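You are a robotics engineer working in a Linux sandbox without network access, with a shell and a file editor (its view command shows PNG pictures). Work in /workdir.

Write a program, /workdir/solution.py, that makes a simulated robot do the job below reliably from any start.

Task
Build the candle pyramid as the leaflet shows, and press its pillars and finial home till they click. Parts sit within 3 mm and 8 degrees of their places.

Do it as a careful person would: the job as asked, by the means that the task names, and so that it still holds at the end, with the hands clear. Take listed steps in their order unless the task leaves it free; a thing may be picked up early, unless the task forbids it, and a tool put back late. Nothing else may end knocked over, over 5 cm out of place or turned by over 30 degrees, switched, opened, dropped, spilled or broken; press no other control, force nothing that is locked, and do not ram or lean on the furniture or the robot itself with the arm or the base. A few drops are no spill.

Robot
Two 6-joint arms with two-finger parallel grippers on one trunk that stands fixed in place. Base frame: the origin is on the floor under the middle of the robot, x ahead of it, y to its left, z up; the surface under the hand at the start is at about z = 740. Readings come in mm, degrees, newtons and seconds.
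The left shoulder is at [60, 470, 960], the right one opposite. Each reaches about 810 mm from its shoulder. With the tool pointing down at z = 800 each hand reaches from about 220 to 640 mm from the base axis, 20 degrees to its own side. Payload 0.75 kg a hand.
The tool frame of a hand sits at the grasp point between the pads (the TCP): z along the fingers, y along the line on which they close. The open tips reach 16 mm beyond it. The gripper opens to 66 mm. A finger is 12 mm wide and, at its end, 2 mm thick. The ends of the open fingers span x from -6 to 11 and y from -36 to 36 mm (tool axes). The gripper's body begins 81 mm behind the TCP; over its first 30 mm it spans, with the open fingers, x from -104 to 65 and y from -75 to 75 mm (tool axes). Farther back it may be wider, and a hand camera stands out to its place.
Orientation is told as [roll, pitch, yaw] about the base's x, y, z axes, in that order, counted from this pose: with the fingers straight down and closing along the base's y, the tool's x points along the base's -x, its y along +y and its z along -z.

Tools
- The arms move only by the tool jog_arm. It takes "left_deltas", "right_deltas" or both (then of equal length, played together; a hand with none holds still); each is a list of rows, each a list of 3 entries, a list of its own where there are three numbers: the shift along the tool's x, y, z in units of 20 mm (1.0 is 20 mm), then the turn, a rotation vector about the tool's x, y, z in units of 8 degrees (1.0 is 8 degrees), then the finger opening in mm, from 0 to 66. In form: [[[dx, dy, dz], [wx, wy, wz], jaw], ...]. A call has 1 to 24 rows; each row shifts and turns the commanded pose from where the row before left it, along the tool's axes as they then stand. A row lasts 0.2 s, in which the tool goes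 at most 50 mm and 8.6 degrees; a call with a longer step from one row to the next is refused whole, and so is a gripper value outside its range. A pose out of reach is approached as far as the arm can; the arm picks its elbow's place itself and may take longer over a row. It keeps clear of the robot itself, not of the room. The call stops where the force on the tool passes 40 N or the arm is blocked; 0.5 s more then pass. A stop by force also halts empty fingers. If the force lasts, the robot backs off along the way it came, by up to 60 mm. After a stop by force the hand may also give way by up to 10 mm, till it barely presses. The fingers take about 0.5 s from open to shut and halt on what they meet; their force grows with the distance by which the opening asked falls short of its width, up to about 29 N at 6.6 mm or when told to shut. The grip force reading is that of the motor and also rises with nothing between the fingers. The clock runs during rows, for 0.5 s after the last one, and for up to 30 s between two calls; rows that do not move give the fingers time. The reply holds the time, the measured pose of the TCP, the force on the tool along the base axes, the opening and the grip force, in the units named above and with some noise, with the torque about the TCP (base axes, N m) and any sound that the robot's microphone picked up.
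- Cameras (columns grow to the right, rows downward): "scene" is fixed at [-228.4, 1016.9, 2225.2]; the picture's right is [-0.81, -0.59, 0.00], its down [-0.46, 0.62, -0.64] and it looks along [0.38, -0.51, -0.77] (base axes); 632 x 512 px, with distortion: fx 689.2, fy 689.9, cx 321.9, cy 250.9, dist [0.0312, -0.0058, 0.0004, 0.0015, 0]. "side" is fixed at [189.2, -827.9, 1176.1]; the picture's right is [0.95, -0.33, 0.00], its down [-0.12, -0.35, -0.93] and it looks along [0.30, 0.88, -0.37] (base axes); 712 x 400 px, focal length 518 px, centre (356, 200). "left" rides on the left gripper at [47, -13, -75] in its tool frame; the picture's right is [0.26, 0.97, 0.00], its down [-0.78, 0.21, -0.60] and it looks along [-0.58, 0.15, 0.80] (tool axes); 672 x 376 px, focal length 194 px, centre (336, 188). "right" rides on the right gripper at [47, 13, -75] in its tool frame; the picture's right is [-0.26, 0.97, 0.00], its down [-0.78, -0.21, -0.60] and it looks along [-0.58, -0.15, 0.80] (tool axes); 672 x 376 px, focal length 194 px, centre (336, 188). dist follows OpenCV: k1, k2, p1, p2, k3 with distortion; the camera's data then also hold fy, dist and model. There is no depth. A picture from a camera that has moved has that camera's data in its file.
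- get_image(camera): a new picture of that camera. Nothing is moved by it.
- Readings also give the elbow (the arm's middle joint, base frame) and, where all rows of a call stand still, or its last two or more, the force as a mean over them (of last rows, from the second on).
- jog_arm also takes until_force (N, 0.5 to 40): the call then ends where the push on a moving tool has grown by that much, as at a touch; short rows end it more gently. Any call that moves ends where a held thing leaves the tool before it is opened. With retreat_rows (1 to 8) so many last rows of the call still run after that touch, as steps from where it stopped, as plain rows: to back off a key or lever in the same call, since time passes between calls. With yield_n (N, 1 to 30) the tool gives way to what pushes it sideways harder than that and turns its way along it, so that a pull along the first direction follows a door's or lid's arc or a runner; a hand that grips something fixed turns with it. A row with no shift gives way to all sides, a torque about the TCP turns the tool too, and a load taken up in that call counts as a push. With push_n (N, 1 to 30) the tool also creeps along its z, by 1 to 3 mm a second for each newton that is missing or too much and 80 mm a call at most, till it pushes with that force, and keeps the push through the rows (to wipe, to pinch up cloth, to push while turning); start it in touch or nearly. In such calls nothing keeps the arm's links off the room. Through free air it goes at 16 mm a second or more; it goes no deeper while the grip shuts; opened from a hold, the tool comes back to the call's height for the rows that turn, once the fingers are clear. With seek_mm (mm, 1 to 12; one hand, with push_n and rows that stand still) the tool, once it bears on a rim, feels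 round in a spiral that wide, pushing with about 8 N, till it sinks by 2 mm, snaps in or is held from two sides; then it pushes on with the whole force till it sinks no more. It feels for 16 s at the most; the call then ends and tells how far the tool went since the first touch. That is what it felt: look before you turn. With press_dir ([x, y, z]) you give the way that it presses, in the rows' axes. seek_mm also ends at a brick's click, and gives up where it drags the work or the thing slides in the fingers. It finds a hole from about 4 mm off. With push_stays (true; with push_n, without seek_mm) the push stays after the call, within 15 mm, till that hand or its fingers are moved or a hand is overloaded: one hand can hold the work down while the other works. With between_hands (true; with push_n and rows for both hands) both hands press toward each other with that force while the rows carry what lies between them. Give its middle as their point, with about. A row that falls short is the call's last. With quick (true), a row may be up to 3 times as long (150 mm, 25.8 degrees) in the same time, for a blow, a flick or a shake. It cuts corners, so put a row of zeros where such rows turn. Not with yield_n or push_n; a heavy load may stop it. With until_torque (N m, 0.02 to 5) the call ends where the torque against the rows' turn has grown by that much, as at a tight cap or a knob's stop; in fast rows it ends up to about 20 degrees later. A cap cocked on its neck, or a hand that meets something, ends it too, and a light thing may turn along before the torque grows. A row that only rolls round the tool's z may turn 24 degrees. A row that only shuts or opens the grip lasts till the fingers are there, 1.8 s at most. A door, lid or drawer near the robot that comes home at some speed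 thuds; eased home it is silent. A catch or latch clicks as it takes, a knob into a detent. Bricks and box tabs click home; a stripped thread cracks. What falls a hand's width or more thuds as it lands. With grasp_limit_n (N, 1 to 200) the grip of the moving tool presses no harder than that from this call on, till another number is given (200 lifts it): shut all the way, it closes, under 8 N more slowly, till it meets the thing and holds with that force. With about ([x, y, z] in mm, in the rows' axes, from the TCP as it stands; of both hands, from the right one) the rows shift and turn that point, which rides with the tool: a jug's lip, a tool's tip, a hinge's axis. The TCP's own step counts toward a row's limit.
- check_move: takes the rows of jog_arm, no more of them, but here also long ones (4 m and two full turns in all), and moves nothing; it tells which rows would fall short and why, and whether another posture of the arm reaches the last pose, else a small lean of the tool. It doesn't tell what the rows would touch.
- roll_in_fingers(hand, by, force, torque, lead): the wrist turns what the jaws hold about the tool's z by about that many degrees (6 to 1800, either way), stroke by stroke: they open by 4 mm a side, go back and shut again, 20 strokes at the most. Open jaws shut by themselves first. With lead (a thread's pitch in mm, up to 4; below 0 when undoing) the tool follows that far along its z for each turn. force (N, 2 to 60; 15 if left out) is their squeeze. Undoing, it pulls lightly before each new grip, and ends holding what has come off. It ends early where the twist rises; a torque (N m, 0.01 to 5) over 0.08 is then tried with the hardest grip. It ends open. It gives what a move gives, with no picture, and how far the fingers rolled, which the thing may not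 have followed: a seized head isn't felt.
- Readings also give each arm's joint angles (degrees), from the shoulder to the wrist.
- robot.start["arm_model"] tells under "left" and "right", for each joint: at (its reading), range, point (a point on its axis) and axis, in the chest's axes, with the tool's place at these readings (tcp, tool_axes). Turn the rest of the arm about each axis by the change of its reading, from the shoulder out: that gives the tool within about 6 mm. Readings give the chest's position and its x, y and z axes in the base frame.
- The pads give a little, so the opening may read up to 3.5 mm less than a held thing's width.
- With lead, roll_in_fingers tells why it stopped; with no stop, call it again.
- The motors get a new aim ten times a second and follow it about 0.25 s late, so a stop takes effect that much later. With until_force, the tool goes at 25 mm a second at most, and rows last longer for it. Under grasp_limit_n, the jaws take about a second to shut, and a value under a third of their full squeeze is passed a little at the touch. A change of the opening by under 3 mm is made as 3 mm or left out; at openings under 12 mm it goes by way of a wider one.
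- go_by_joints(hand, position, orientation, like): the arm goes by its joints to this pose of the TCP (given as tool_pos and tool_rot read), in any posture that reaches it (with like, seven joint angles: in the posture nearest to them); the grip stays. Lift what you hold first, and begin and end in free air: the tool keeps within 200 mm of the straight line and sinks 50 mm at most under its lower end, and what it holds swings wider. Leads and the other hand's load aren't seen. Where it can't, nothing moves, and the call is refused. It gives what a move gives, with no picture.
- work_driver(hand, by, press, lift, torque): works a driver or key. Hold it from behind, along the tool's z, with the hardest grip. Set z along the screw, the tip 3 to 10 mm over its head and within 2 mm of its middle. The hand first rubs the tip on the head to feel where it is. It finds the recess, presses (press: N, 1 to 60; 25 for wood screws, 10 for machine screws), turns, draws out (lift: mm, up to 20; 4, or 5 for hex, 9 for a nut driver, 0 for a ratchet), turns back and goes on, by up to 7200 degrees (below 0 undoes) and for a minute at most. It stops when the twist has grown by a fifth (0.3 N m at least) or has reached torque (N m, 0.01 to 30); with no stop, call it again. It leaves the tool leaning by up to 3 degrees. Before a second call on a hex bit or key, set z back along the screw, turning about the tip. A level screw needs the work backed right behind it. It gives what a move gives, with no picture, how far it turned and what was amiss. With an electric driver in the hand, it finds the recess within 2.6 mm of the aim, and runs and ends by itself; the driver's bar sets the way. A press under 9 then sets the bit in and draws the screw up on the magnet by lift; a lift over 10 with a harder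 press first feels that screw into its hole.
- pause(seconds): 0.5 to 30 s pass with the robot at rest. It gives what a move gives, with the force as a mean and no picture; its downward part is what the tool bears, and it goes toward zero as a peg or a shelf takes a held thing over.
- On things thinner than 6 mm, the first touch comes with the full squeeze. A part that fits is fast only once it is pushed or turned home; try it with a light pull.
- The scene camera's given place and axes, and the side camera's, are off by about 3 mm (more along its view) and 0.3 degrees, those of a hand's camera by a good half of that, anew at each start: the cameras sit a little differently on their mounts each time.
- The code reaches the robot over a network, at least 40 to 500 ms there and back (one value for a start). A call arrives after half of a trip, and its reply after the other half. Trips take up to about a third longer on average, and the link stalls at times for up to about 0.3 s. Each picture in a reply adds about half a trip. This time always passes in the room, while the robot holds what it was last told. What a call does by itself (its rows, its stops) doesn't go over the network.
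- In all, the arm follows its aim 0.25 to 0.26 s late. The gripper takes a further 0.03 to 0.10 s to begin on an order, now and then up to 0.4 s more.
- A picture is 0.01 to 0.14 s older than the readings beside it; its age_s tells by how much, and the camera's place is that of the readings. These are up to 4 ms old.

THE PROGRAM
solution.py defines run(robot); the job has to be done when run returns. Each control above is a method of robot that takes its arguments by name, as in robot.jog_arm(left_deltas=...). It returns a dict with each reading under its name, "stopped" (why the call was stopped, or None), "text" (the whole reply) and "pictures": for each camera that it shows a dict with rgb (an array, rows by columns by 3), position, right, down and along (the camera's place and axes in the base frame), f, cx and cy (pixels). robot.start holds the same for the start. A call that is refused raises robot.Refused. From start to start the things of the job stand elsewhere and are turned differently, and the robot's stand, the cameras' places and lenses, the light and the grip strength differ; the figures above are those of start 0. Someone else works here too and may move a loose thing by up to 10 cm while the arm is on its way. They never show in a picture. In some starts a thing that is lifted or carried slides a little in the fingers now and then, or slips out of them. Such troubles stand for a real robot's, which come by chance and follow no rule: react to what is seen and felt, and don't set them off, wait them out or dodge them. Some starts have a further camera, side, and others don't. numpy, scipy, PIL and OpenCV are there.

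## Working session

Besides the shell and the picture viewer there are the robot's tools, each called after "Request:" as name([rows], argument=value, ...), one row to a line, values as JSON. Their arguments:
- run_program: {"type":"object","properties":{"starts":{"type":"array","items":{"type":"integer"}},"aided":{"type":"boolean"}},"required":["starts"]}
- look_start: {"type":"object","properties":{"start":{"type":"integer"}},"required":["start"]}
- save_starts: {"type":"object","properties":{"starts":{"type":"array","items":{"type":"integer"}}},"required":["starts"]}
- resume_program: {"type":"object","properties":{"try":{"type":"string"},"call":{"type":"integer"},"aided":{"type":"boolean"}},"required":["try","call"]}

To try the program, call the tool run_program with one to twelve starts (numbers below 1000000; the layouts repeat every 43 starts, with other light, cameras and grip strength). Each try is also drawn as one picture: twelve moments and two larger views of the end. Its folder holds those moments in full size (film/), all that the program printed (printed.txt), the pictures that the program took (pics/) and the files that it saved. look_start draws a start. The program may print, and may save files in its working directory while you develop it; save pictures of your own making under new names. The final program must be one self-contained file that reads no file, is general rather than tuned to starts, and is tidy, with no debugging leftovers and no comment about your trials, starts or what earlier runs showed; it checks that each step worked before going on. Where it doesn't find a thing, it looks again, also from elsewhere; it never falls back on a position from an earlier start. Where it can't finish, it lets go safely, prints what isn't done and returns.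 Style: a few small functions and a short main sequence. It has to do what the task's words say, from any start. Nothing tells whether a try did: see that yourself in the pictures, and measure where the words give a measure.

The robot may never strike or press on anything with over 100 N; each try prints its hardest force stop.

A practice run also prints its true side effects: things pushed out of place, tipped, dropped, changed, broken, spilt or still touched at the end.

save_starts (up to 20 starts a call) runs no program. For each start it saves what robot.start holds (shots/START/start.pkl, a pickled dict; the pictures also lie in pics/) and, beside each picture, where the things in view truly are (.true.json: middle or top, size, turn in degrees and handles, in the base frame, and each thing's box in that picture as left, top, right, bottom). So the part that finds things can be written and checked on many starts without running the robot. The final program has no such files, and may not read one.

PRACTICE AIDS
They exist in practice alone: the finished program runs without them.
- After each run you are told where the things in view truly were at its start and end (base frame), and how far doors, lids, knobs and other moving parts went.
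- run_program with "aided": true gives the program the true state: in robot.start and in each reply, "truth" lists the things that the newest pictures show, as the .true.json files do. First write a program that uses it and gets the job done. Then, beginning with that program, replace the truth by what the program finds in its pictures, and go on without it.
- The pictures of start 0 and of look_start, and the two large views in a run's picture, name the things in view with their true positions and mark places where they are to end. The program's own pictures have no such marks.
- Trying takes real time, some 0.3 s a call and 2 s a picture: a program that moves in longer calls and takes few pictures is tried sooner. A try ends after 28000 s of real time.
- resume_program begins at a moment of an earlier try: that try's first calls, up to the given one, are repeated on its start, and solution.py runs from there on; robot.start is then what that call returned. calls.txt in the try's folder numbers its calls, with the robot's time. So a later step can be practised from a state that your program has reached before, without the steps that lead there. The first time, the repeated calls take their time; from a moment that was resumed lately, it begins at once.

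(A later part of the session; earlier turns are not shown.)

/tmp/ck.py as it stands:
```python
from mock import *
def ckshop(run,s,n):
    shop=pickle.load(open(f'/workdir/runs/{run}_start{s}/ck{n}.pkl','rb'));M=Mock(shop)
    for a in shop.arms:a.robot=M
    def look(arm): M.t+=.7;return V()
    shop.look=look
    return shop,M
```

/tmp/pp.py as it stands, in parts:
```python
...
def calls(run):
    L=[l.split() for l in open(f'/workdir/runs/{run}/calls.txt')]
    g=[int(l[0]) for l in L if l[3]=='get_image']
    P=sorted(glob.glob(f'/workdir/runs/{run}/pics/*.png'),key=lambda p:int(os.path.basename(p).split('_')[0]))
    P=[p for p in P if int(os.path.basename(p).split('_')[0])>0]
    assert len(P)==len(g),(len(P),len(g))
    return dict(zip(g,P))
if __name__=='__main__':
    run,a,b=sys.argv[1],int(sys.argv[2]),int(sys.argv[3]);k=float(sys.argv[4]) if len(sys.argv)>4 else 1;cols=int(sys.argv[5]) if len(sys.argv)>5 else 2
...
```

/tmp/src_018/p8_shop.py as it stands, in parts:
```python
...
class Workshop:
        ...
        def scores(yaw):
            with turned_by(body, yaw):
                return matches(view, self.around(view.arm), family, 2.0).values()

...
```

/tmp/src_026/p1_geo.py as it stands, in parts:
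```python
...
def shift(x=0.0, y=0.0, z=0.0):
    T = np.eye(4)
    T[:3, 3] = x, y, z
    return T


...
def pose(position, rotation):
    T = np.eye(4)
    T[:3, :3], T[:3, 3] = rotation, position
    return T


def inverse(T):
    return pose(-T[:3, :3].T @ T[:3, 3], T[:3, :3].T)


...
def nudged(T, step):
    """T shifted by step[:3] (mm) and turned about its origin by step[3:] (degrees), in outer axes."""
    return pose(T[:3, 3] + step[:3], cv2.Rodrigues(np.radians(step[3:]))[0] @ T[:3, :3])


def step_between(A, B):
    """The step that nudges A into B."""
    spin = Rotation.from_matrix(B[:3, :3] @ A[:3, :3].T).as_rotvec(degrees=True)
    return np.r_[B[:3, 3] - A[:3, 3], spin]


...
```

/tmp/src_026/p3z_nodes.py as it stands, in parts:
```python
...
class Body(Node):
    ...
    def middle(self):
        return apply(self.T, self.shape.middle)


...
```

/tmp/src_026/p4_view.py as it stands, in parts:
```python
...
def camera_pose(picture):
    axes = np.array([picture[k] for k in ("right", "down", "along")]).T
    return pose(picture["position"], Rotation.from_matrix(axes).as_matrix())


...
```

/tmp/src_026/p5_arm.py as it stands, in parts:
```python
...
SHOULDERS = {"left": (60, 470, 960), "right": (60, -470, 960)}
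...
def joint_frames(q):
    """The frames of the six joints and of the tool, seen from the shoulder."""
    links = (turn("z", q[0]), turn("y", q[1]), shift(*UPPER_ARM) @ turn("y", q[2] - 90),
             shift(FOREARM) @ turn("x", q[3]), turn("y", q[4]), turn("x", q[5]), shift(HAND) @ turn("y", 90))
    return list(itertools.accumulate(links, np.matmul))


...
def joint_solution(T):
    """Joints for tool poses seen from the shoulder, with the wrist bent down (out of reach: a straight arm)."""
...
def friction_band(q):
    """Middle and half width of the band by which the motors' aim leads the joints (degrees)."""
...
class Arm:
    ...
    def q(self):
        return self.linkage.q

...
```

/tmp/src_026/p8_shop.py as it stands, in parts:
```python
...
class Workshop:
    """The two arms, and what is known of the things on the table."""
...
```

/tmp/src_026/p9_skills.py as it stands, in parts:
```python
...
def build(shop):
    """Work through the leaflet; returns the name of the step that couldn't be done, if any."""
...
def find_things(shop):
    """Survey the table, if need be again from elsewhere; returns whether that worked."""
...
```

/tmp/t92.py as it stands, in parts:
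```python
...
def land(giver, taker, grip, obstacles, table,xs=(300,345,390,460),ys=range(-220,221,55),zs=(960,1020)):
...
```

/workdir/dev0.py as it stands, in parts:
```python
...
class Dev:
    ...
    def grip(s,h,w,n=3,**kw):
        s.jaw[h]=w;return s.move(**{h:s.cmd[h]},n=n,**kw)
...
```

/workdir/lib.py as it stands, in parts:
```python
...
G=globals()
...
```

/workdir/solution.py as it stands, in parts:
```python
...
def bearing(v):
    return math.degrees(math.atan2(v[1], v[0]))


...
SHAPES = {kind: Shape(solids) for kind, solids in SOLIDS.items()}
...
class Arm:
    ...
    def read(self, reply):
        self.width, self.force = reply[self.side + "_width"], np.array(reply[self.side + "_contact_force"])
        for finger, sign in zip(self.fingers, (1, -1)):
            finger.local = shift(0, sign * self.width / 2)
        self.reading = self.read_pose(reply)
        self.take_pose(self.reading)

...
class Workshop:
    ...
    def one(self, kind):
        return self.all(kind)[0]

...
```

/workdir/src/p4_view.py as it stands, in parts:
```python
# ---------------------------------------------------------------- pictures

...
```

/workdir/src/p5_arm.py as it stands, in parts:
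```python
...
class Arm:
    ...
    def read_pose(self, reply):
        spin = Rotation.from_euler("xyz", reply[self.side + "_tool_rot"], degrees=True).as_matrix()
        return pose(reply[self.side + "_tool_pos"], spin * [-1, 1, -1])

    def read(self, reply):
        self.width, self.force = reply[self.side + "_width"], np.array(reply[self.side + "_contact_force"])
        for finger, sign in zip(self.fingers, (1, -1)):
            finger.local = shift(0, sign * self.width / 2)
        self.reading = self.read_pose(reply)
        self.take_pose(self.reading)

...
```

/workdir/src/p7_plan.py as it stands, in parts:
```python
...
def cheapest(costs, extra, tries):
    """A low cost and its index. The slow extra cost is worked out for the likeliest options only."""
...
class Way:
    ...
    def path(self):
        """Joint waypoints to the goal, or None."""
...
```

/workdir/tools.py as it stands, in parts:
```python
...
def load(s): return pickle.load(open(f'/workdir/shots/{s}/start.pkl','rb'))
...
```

View /workdir/v/a.png

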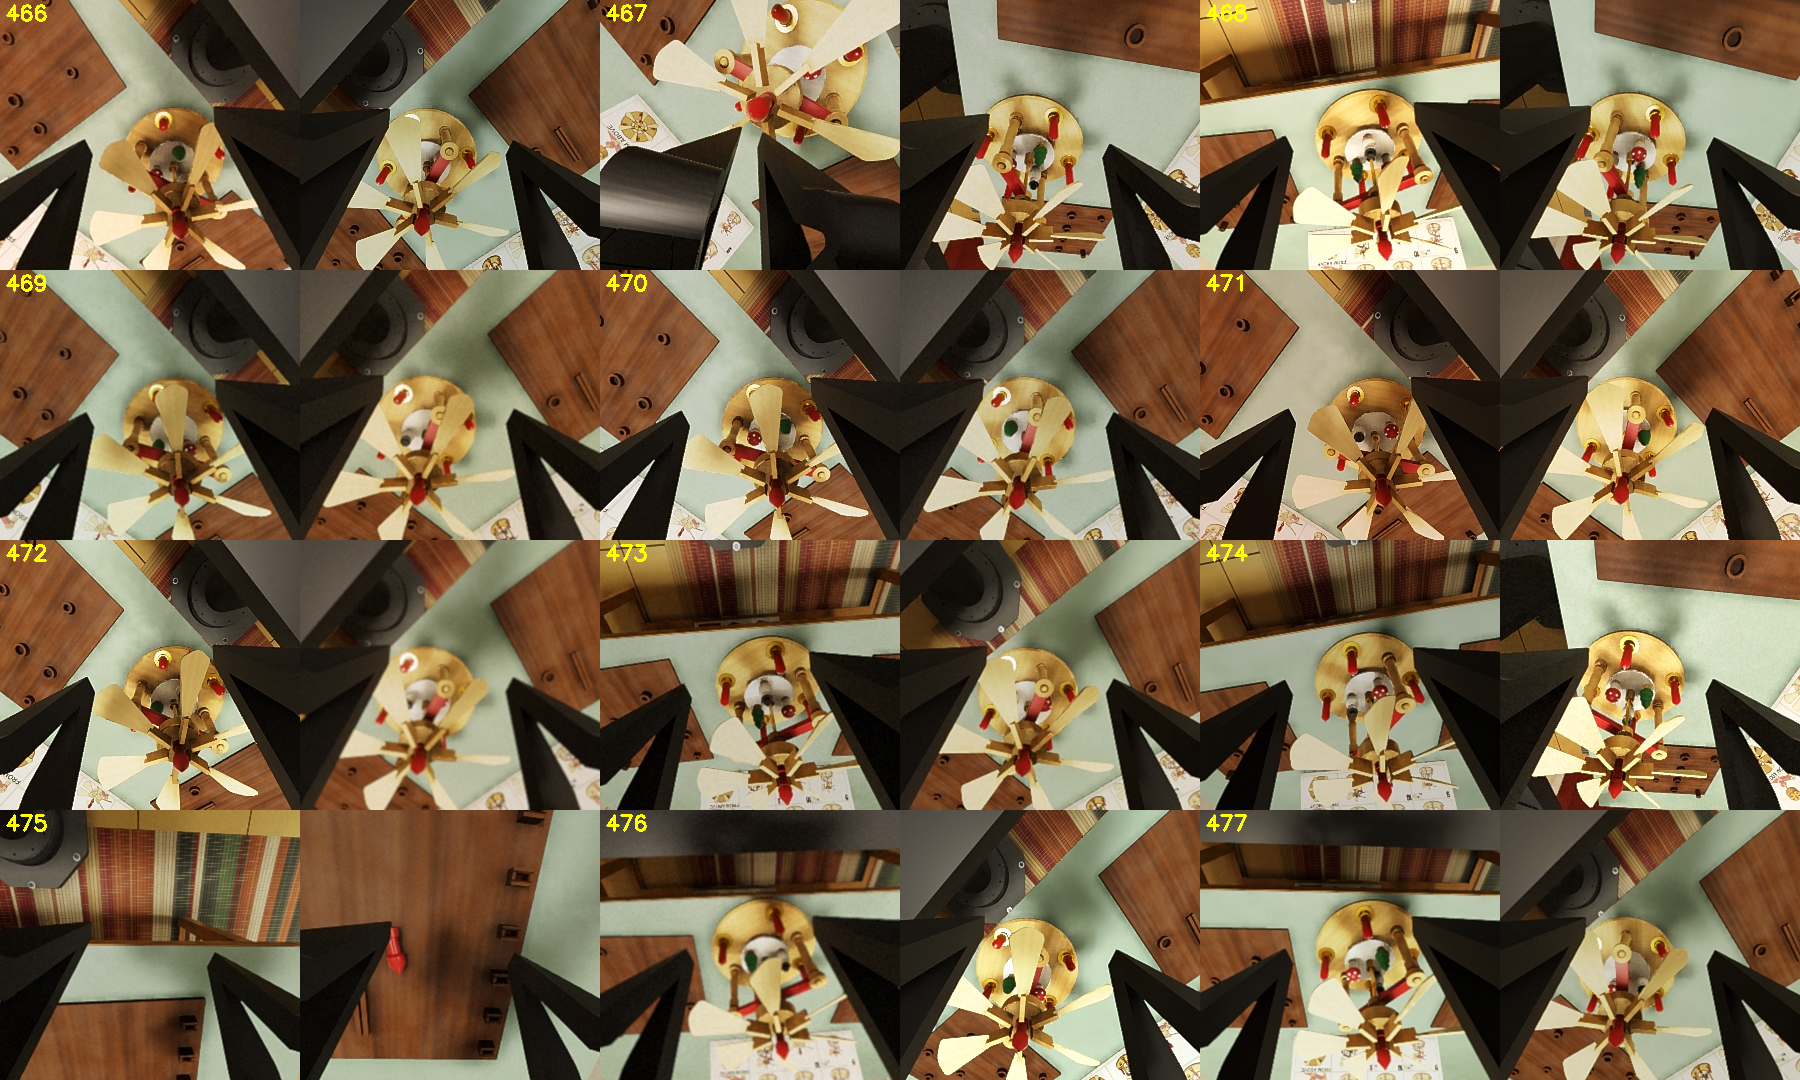

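```bash
cd /workdir; cat > /tmp/replay.py <<'E'
"""replay a run of the built file from its pictures (readings are rebuilt from the next picture of that hand)"""
import sys;sys.path.insert(0,'/workdir');sys.path.insert(0,'/tmp')
import lib
from lib import *
from pp import calls
import glob
def pic(p):
    j=json.load(open(p[:-4]+'.json'));j['rgb']=cv2.imread(p)[...,::-1].copy();return j
class Stop(Exception): pass
class Rep:
    Refused=KeyboardInterrupt
    def __init__(s,run,last):
        s.C=calls(run);s.n=0;s.last=last;d=f'/workdir/runs/{run}/pics/';s.kinds={int(l.split()[0]):l.split()[3] for l in open(f'/workdir/runs/{run}/calls.txt')}
        s.mount={h:pose((47,sg*13,-75),Rotation.from_matrix(np.array([(-.26*sg,.97,0),(-.78,-.21*sg,-.6),(-.58,-.15*sg,.8)]).T).as_matrix()) for h,sg in (('left',-1),('right',1))}
        s.start={'pictures':{h:pic(d+f'000_{h}.png') for h in s.mount}};s.q={};s.cmd={}
        for h in s.mount:
            T=camera_pose(s.start['pictures'][h])@inverse(s.mount[h]);s.start.update(s.rd(h,T,66));s.q[h]=joint_solution(inverse(shift(*SHOULDERS[h]))@T);s.cmd[h]=joint_frames(s.q[h]+friction_band(s.q[h])[0])[-1]
    def rd(s,h,T,w): return {h+'_tool_pos':T[:3,3],h+'_tool_rot':Rotation.from_matrix(T[:3,:3]*[-1,1,-1]).as_euler('xyz',degrees=True),h+'_width':w,h+'_contact_force':[0,0,0],'stopped':None,'text':''}
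    def tick(s,k):
        s.n+=1
        if s.n>s.last or s.kinds[s.n]!=k: raise Stop(s.n,k,s.kinds[s.n])
    def jog_arm(s,**k):
        s.tick('jog_arm');h=list(k)[0][:-7];q=s.q[h]
        for d,w,o in k[h+'_deltas']:
            s.cmd[h]=s.cmd[h]@nudged(np.eye(4),np.r_[np.array(d)*20,np.array(w)*8])
            u=joint_solution(s.cmd[h]);mid,half=friction_band(u-friction_band(u)[0]);q=np.clip(q,u-mid-half,u-mid+half)
        T=shift(*SHOULDERS[h])@joint_frames(q)[-1]
        if s.n+1 in s.C and h in s.C[s.n+1]:
            T2=camera_pose(pic(s.C[s.n+1]))@inverse(s.mount[h]);e=step_between(T,T2)
            if np.linalg.norm(e)>12: print('  !! off',s.n,e)
            T=T2;q=joint_solution(inverse(shift(*SHOULDERS[h]))@T)
        s.q[h]=q;a=[a for a in s.shop.arms if a.side==h][0]
        return s.rd(h,T,o if o else a.grip.width-1)
    def get_image(s,camera):
        while s.kinds[s.n+1]!='get_image': s.n+=1;print('  (skip)')
        s.tick('get_image');return {'pictures':{camera:pic(s.C[s.n])}}
def replay(run,last,keep=None):
    R=Rep(run,last);lib.G['log']=lambda *a:print(R.n,*a) if not keep or any(k in str(a) for k in keep) else None
    shop=R.shop=Workshop(R)
    try: find_things(shop);build(shop)
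    except Stop as e: print('stop',e)
    return shop,R
if __name__=='__main__': replay(sys.argv[1],int(sys.argv[2]),sys.argv[3].split(',') if len(sys.argv)>3 else None)
E
export OMP_NUM_THREADS=1 OPENBLAS_NUM_THREADS=1; ls runs/026_start474/pics | head -8; (python3 /tmp/replay.py 026_start474 42 base,link,left,close,slid | tail -22) & (python3 /tmp/replay.py 026_start469 46 base,link,left,close,slid | tail -22); wait
```

```text
000_left.json
000_left.png
000_right.json
000_right.png
000_scene.json
000_scene.png
000_side.json
000_side.png
25 left board [0.7, 0.64, 0.62, 0.7, 0.67, 0.6]
25 found base [593. -18. 755.] [ 0.01 -0.01  1.  ]
25 link [-19.38 -12.54  -1.09]
25 STEP the base
27   near base (772, 0.547223782553003) [ 13.27  13.82 -28.98  -0.    -0.36  -4.39]
  !! off 28 [-147.78   19.48   87.13   -8.43   24.76  -44.17]
29   near base (323, 0.7494993295363671) [ 150.15  -13.98 -104.73    8.52  -24.19   47.42]
  !! off 30 [-93.18 -24.34  18.03   2.4   13.11 -42.57]
stop (31, 'jog_arm', 'get_image')
25 left board [0.59, 0.54, 0.56, 0.7, 0.66, 0.58]
25 found base [514.   2. 756.] [ 0.01 -0.    1.  ]
25 link [ 7.05 -9.21 -0.96]
25 STEP the base
27   near base (774, 0.4624455457184497) [ 12.41   9.95 -30.64  -0.11  -0.35  -0.13]
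29   near base (832, 0.4083315615798814) [  5.02   6.11 -12.23   0.53  -0.06   0.12]
29 moved? base 839.0 0.41 -> 0.46 YES [-0.63 -0.4  -0.   -0.   -0.    0.16]
30   close [ 1.59  2.27  2.47 -0.    0.17 -0.27]
31   close [ 1.25  0.94  1.85  0.05  0.13 -0.16]
32   slide right [-153.34    5.29    0.01   -0.      0.     45.92] [ 50.  44.  82.  31.  38. -61.]
33   slid [ 0.59 -0.02  4.76  0.08  0.04 -0.08] [0 0 0]
  !! off 34 [  0.93 -14.03  21.44  -0.31   0.03   0.1 ]
stop (35, 'jog_arm', 'get_image')
```

```bash
cd /workdir; for s in 469 470 471 474 475 476; do echo $s $(sed -n 26,52p runs/026_start$s/calls.txt | awk '{printf "%s:%s%s ", $1, substr($4,1,1), int($2)}'); done; python3 - <<'E'
import sys;sys.path.insert(0,'/tmp')
from pp import *
rows=[]
for s,lo in ((474,15),(475,15),(476,15)):
    C=calls(f'026_start{s}');ks=[15,19]+[c for c in C if c>26][:3]
    r=[]
    for c in ks:
        im=cv2.resize(cv2.imread(C[c]),None,fx=.55,fy=.55,interpolation=cv2.INTER_AREA);cv2.putText(im,f'{s} {c}',(5,20),0,.7,(0,255,255),2);r.append(im)
    rows.append(np.hstack(r))
for s in (469,470,471):
    C=calls(f'026_start{s}');ks=[c for c in C if c>26][:5];r=[]
    for c in ks:
        im=cv2.resize(cv2.imread(C[c]),None,fx=.55,fy=.55,interpolation=cv2.INTER_AREA);cv2.putText(im,f'{s} {c}',(5,20),0,.7,(0,255,255),2);r.append(im)
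    rows.append(np.hstack(r))
cv2.imwrite('/workdir/v/a.png',np.vstack(rows))
E
```

```text
469 26:j45 27:g45 28:j49 29:g49 30:j54 31:j55 32:j58 33:j59 34:j61 35:g61 36:j72 37:j75 38:g75 39:j79 40:j82 41:g82 42:j84 43:g85 44:j87 45:j88 46:j90 47:g90 48:j94 49:g94 50:j98 51:g98 52:j102
470 26:j57 27:g57 28:j60 29:g60 30:j66 31:j68 32:j69 33:j70 34:j71 35:j75 36:j76 37:j78 38:g78 39:j88 40:j91 41:g91 42:j95 43:j99 44:g99 45:j100 46:g100 47:j105 48:j106 49:j107 50:j109 51:j110 52:g110
471 26:j47 27:g47 28:j49 29:g49 30:j52 31:j53 32:j56 33:j58 34:j59 35:g59 36:j70 37:j73 38:g74 39:j78 40:j82 41:g82 42:j84 43:g84 44:j86 45:j88 46:j90 47:j92 48:j93 49:g93 50:j101 51:g101 52:j103
474 26:j52 27:g52 28:j62 29:g62 30:j66 31:g66 32:j68 33:g69 34:j75 35:j76 36:j77 37:j79 38:j80 39:j84 40:j86 41:j87 42:g88 43:j94 44:g94 45:j96 46:g96 47:j98 48:j100 49:j101 50:j103 51:g103 52:j107
475 26:j49 27:g49 28:j56 29:g56 30:j61 31:g61 32:j65 33:g66 34:j72 35:g72 36:j74 37:g75 38:j77 39:j79 40:j81 41:j82 42:j83 43:g84 44:j90 45:j93 46:g94 47:j95 48:g96 49:j98 50:j99 51:j101 52:j102
476 26:j43 27:g43 28:j49 29:g49 30:j53 31:g53 32:j56 33:g57 34:j62 35:g62 36:j64 37:g64 38:j66 39:j67 40:j69 41:j71 42:j72 43:j73 44:g74 45:j81 46:j86 47:g86 48:j87 49:g88 50:j90 51:j91 52:j92
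```

View /workdir/v/a.png

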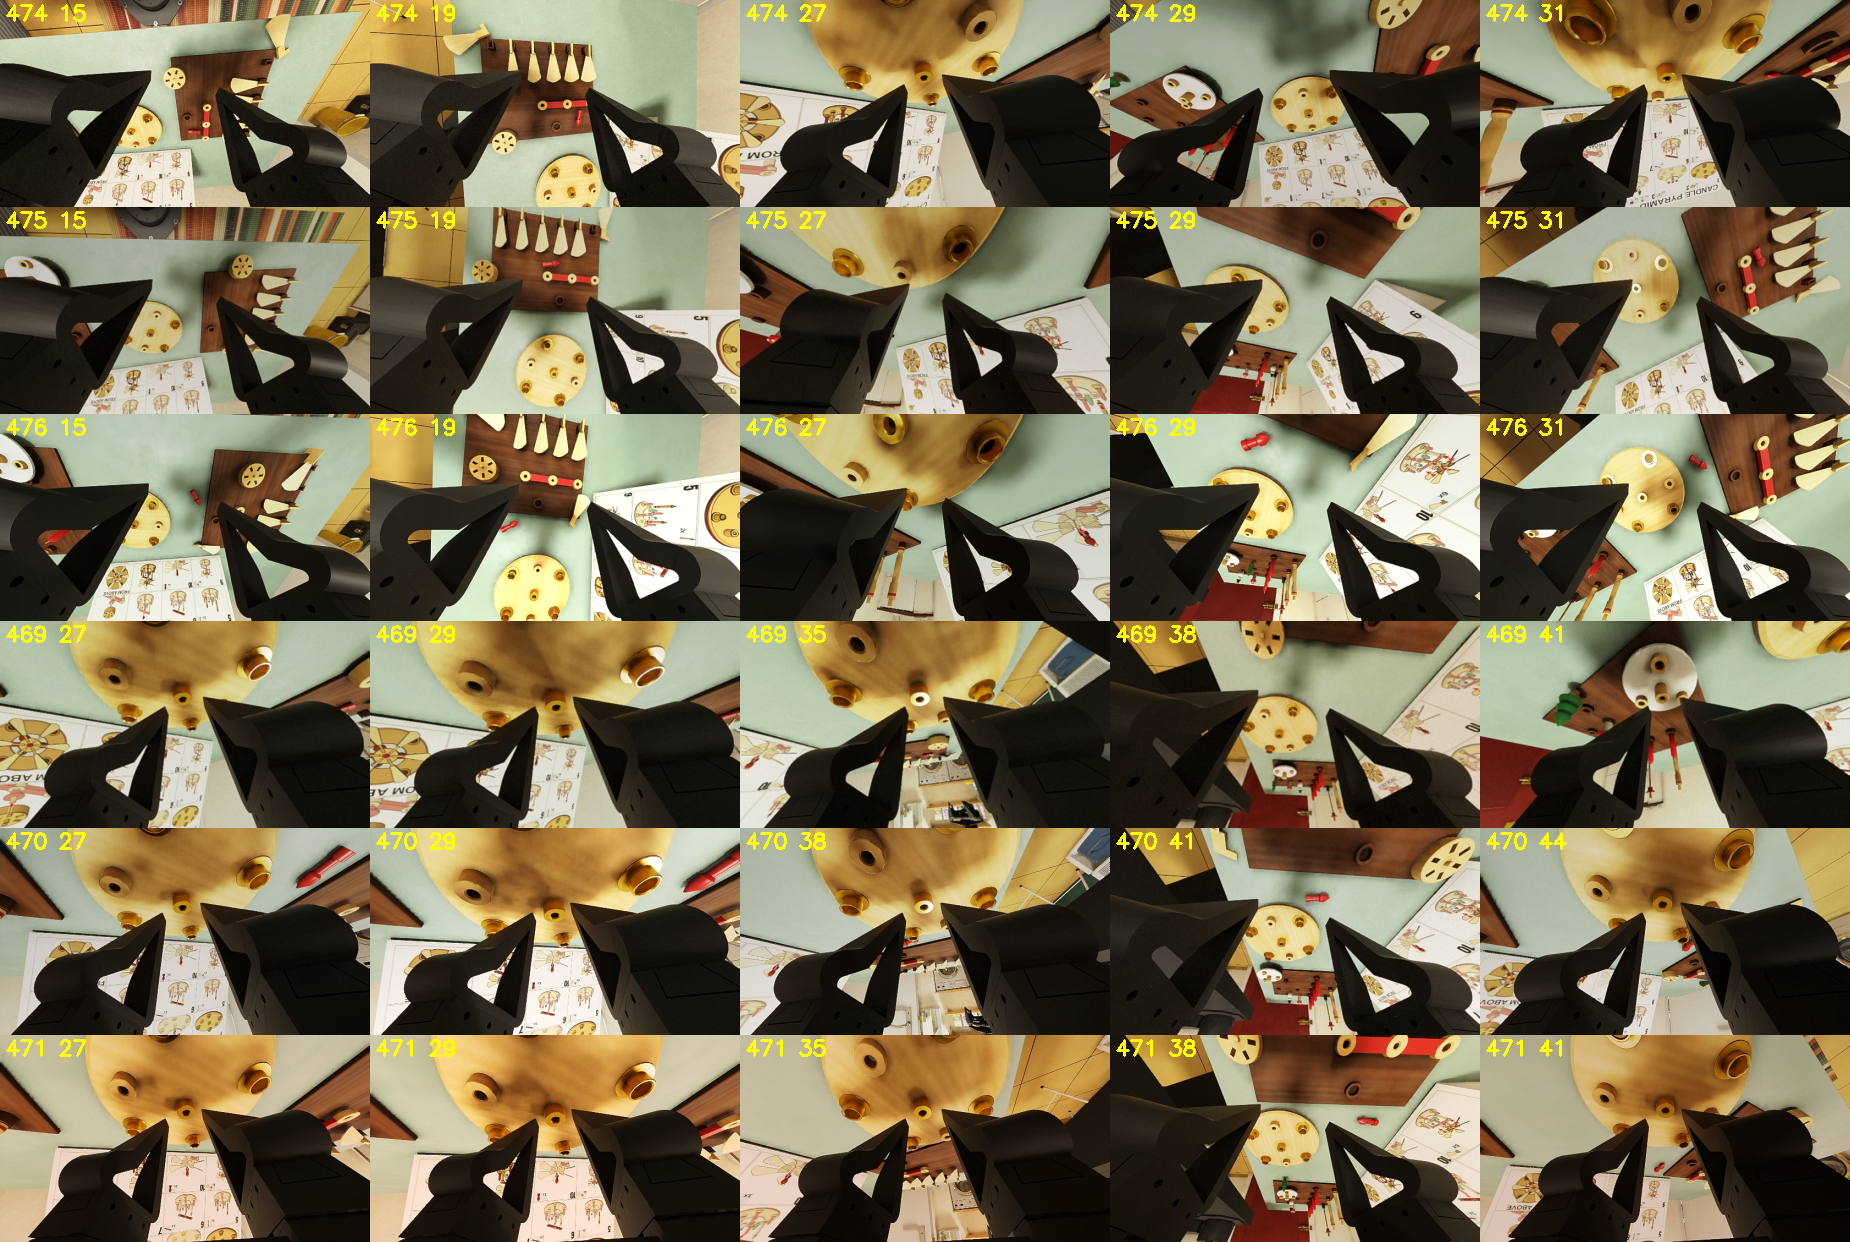

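```bash
cd /tmp; export OMP_NUM_THREADS=1 OPENBLAS_NUM_THREADS=1; cat > /tmp/t95.py <<'E'
from replay import *
F={};exec(open('/workdir/solution.py').read(),F)
for k in ('COLOUR_FIT','LENIENT_FIT','LIGHTNESS'): print(k,np.abs(F[k]-lib.G[k]).max())
for k in SHAPES: assert np.allclose(SHAPES[k].vertices,F['SHAPES'][k].vertices),k
for s in (474,):
    R=Rep(f'026_start{s}',28);shop=R.shop=F['Workshop'](R)
    _t=shop.track
    def tr(v,b):
        s0=v.scores.get(b);r=_t(v,b);print(R.n,b.kind,s0,v.scores.get(b),r);return r
    shop.track=tr
    try: F['find_things'](shop);print(shop.one('base').T[:3,3],bearing(shop.one('base').T[:3,0]));F['build'](shop)
    except Stop as e: print(e)
E
python3 t95.py; grep -h " left (" /workdir/runs/02[45]*/out.txt | awk '{n=substr($1,2)+0; if(n<42) print}' | sed 's/\(0\.[0-9][0-9]\)[0-9]*/\1/g' | tr '\n' ';'; grep -h -A1 "slide \(left\|right\)" /workdir/runs/02[45]*/out.txt | grep slide | awk '{print $5}' | tr '\n' ' '
```

```text
COLOUR_FIT 2.9802322e-07
LENIENT_FIT 2.9802322e-07
LIGHTNESS 0.004812828251136825
[580.79 -28.06 740.  ] -4.079153313320166
27 base (772, 0.5467880342534136) (772, 0.5467880342534136) True
  !! off 28 [-147.77   19.48   87.13   -8.43   24.77  -44.14]
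(29, 'get_image', 'get_image')
[36 65 219]   left (753, 0.60) True;[37 63 209]   left (807, 0.54) True;[36 63 206]   left (792, 0.51) True;[37 62 206]   left (776, 0.57) True;[36 54 187]   left (739, 0.62) True;[36 68 225]   left (799, 0.62) True;[35 64 222]   left (820, 0.50) True;[36 72 236]   left (733, 0.64) True;[35 63 201]   left (782, 0.60) True;[35 55 189]   left (718, 0.60) True;[35 61 209]   left (932, 0.64) False;[36 73 228]   left (721, 0.60) True;[39 64 274]   left (735, 0.65) True;[39 78 277]   left (784, 0.58) True;[36 62 260]   left (798, 0.61) True;[36 64 287]   left (897, 0.62) False;[35 65 286]   left (770, 0.55) True;[36 64 288]   left (721, 0.58) True;[37 62 239]   left (725, 0.63) True;[35 62 278]   left (804, 0.60) True;[37 62 260]   left (754, 0.44) True;[36 63 248]   left (942, 0.62) True;[36 67 273]   left (808, 0.57) True;[35 67 259]   left (754, 0.53) True;left left left left left right right right left left right left left left left left right left left left left left right left right left 
```

```bash
cd /tmp; export OMP_NUM_THREADS=1 OPENBLAS_NUM_THREADS=1; cat > /tmp/t96.py <<'E'
from t92 import *
for c in pickle.load(open('/tmp/meet.pkl','rb')):
    g,t,grip,ob,table,cur=pickle.loads(c);out=[]
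    for kw in (dict(),dict(xs=(300,345,390,425,460),ys=range(-220,276,55)),dict(xs=(300,345,390,425,460),ys=range(-220,276,55),zs=(900,960,1020))):
        costs,depth,mid,h=land(g,t,grip,ob,table,**kw);far=np.linalg.norm(mid[:,:2]-cur[3],axis=1)
        total=costs+(np.maximum(100-depth,0)+np.maximum(150-far,0))/40+np.linalg.norm(mid-g.held.middle,axis=1)/250
        cost,k=cheapest(total,h,1)
        out.append('%4.1f (%d,%d,%d) d%d f%d'%(costs[k],*mid[k],depth[k],far[k]))
    print(cur[1],cur[3],g.side[0],g.grip.width,grip.width,g.held.middle.round(),' | '.join(out))
E
time python3 t96.py
```

```text
442 [365.  43.] l 10 5 [603. 431. 791.]  1.1 (343,201,942) d91 f160 |  1.1 (343,201,942) d91 f160 |  1.1 (343,201,942) d91 f160
442 [340.  -2.] l 1.6 5 [564. 277. 800.]  1.4 (347,193,939) d95 f195 |  1.4 (347,193,939) d95 f195 |  1.4 (347,193,939) d95 f195
444 [410.  70.] l 29 1.6 [660. 427. 802.]  1.4 (342,237,941) d39 f180 |  1.4 (342,237,941) d39 f180 |  1.4 (342,237,941) d39 f180
444 [410.  70.] r 1.6 5 [ 377. -179.  944.]  2.3 (415,-184,964) d115 f254 |  2.3 (415,-184,964) d115 f254 |  2.3 (415,-184,964) d115 f254
445 [406.  25.] l 1.6 5 [373. 356. 789.]  1.6 (384,191,941) d76 f167 |  1.6 (384,191,941) d76 f167 |  1.6 (384,191,941) d76 f167
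445 [407.  25.] l 29 1.6 [659. 337. 804.]  1.1 (392,182,941) d85 f158 |  1.1 (392,182,941) d85 f158 |  1.1 (392,182,941) d85 f158
445 [407.  25.] r 1.6 5 [ 319. -488.  975.]  2.7 (374,-232,955) d73 f260 |  2.7 (374,-232,955) d73 f260 |  2.7 (374,-232,955) d73 f260
447 [415. -32.] l 5 10 [539. 327. 807.]  0.9 (440,133,924) d140 f167 |  0.9 (440,133,924) d140 f167 |  0.9 (440,133,924) d140 f167
447 [415. -32.] r 10 1.6 [441. 133. 931.]  2.3 (455,198,997) d154 f234 |  1.8 (406,197,949) d105 f229 |  1.8 (406,197,949) d105 f229
447 [415. -32.] l 1.6 5 [ 380.  196. 1001.]  1.7 (402,198,963) d101 f230 |  1.7 (402,198,963) d101 f230 |  1.7 (402,198,963) d101 f230
447 [415. -32.] l 5 1.6 [396. 315. 805.]  1.1 (397,182,935) d96 f215 |  1.1 (397,182,935) d96 f215 |  1.1 (397,182,935) d96 f215
447 [415. -32.] r 1.6 10 [400. 183. 939.]  1.1 (417,143,972) d116 f175 |  1.1 (417,143,972) d116 f175 |  1.1 (417,143,972) d116 f175
447 [415. -32.] l 10 5 [418. 143. 974.]  0.9 (425,170,954) d124 f202 |  0.9 (425,170,954) d124 f202 |  0.9 (425,170,954) d124 f202
448 [411. -15.] l 1.6 5 [345. 262. 785.]  2.6 (404,202,963) d100 f217 |  2.6 (404,202,963) d100 f217 |  2.2 (404,202,903) d100 f217
448 [412. -15.] l 1.6 5 [305. 264. 987.]  2.5 (404,202,963) d100 f217 |  2.5 (404,202,963) d100 f217 |  2.2 (404,202,903) d100 f217
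449 [421. -50.] l 5 1.6 [390. 271. 801.]  1.1 (397,182,935) d89 f233 |  1.1 (397,182,935) d89 f233 |  1.1 (397,182,935) d89 f233
449 [421. -50.] r 1.6 10 [397. 182. 936.]  1.5 (422,140,975) d114 f190 |  1.5 (422,140,975) d114 f190 |  1.5 (422,140,975) d114 f190
449 [421. -50.] l 10 5 [421. 140. 975.]  1.0 (412,122,935) d104 f173 |  1.0 (412,122,935) d104 f173 |  1.0 (412,122,935) d104 f173
449 [420. -50.] l 5 1.6 [437. 277. 802.]  1.1 (397,182,935) d89 f233 |  1.1 (397,182,935) d89 f233 |  1.1 (397,182,935) d89 f233
449 [420. -50.] r 1.6 10 [398. 182. 936.]  1.2 (417,143,972) d109 f193 |  1.2 (417,143,972) d109 f193 |  1.2 (417,143,972) d109 f193
449 [420. -50.] l 10 5 [415. 144. 973.]  0.9 (423,162,962) d115 f212 |  0.9 (423,162,962) d115 f212 |  0.9 (423,162,962) d115 f212
451 [331.  26.] l 19 1.6 [541. 251. 787.]  0.7 (353,190,944) d149 f166 |  0.7 (353,190,944) d149 f166 |  0.7 (353,190,944) d149 f166
451 [331.  26.] r 1.6 5 [303. 247. 946.]  1.3 (334,189,969) d130 f163 |  1.3 (334,189,969) d130 f163 |  1.2 (326,192,909) d122 f166
452 [461.  27.] l 19 1.6 [603. 406. 787.]  1.0 (388,187,943) d30 f176 |  1.0 (388,187,943) d30 f176 |  1.0 (388,187,943) d30 f176
452 [461.  27.] r 1.6 5 [388. 187. 944.]  2.8 (459,190,973) d101 f163 |  2.8 (459,190,973) d101 f163 |  2.8 (459,190,973) d101 f163
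454 [354.  29.] l 19 1.6 [605. 390. 790.]  1.5 (357,184,939) d109 f155 |  1.5 (357,184,939) d109 f155 |  1.5 (357,184,939) d109 f155
454 [354.  29.] r 1.6 5 [ 329. -216.  936.]  1.5 (365,-185,976) d117 f214 |  1.5 (365,-185,976) d117 f214 |  1.5 (365,-185,976) d117 f214
455 [412.  47.] l 1.6 5 [679. 401. 794.]  1.4 (401,197,936) d96 f150 |  1.4 (401,197,936) d96 f150 |  1.4 (401,197,936) d96 f150
457 [408.   2.] l 10 5 [680. 355. 786.]  1.5 (460,139,932) d152 f146 |  1.5 (460,139,932) d152 f146 |  1.5 (460,139,932) d152 f146
458 [400.  36.] l 10 1.6 [469. 248. 793.]  1.4 (479,-93,954) d183 f151 |  1.4 (479,-93,954) d183 f151 |  1.4 (479,-93,954) d183 f151
458 [400.  36.] r 1.6 5 [ 319. -489.  977.]  2.5 (370,-238,969) d72 f275 |  2.5 (370,-238,969) d72 f275 |  2.5 (370,-238,969) d72 f275
459 [412.  52.] l 19 1.6 [381. 531. 787.]  1.1 (473,-91,941) d163 f156 |  1.1 (473,-91,941) d163 f156 |  1.1 (473,-91,941) d163 f156
459 [412.  52.] r 1.6 5 [ 316. -489.  969.]  1.5 (418,-172,973) d107 f225 |  1.5 (418,-172,973) d107 f225 |  1.5 (418,-172,973) d107 f225
463 [412.  28.] l 1.6 5 [660. 386. 785.]  2.5 (428,-160,955) d124 f188 |  2.5 (428,-160,955) d124 f188 |  2.5 (428,-160,955) d124 f188
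463 [412.  28.] r 1.6 5 [ 600. -473.  786.]  1.8 (419,-179,944) d115 f207 |  1.7 (454,-179,944) d150 f212 |  1.7 (454,-179,944) d150 f212
464 [405. -15.] l 1.6 5 [518. 483. 782.]  2.2 (349,141,955) d45 f166 |  2.2 (349,141,955) d45 f166 |  2.2 (349,141,955) d45 f166
465 [353.  79.] l 10 1.6 [624. 533. 784.]  0.9 (378,-92,937) d128 f173 |  0.9 (405,-95,940) d156 f182 |  0.9 (405,-95,940) d156 f182
465 [353.  79.] r 1.6 5 [ 327. -215.  934.]  1.5 (359,-195,968) d108 f274 |  1.5 (359,-195,968) d108 f274 |  1.5 (359,-195,968) d108 f274
real	0m41.501s
user	0m37.939s
sys	0m3.541s
```

```bash
cd /workdir; ls; diff -r src /tmp/src_026 && echo same; cmp solution.py runs/026_start475/solution.py && echo solsame; wc -l src/* solution.py
```

```text
__pycache__
arm.pkl
armfit.py
ba.pkl
ba.py
build.py
coldata.pkl
coldata2.pkl
colours.json
colours_012.json
colours_old.json
dev0.py
dev16.py
dev17.py
dev18.py
dev20.py
devsol.py
fric.py
gain.pkl
kin.py
lib.py
pics
rec.py
runs
shots
solution.py
src
start0
tools.py
traincol.py
v
vt.py
same
solsame
    65 src/p1_geo.py
   117 src/p2_shapes.py
    58 src/p3_parts.txt
   105 src/p3z_nodes.py
   206 src/p4_view.py
   247 src/p5_arm.py
   300 src/p6_fit.py
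   335 src/p7_plan.py
   390 src/p8_shop.py
   800 src/p9_skills.py
  2634 solution.py
  5257 total
```

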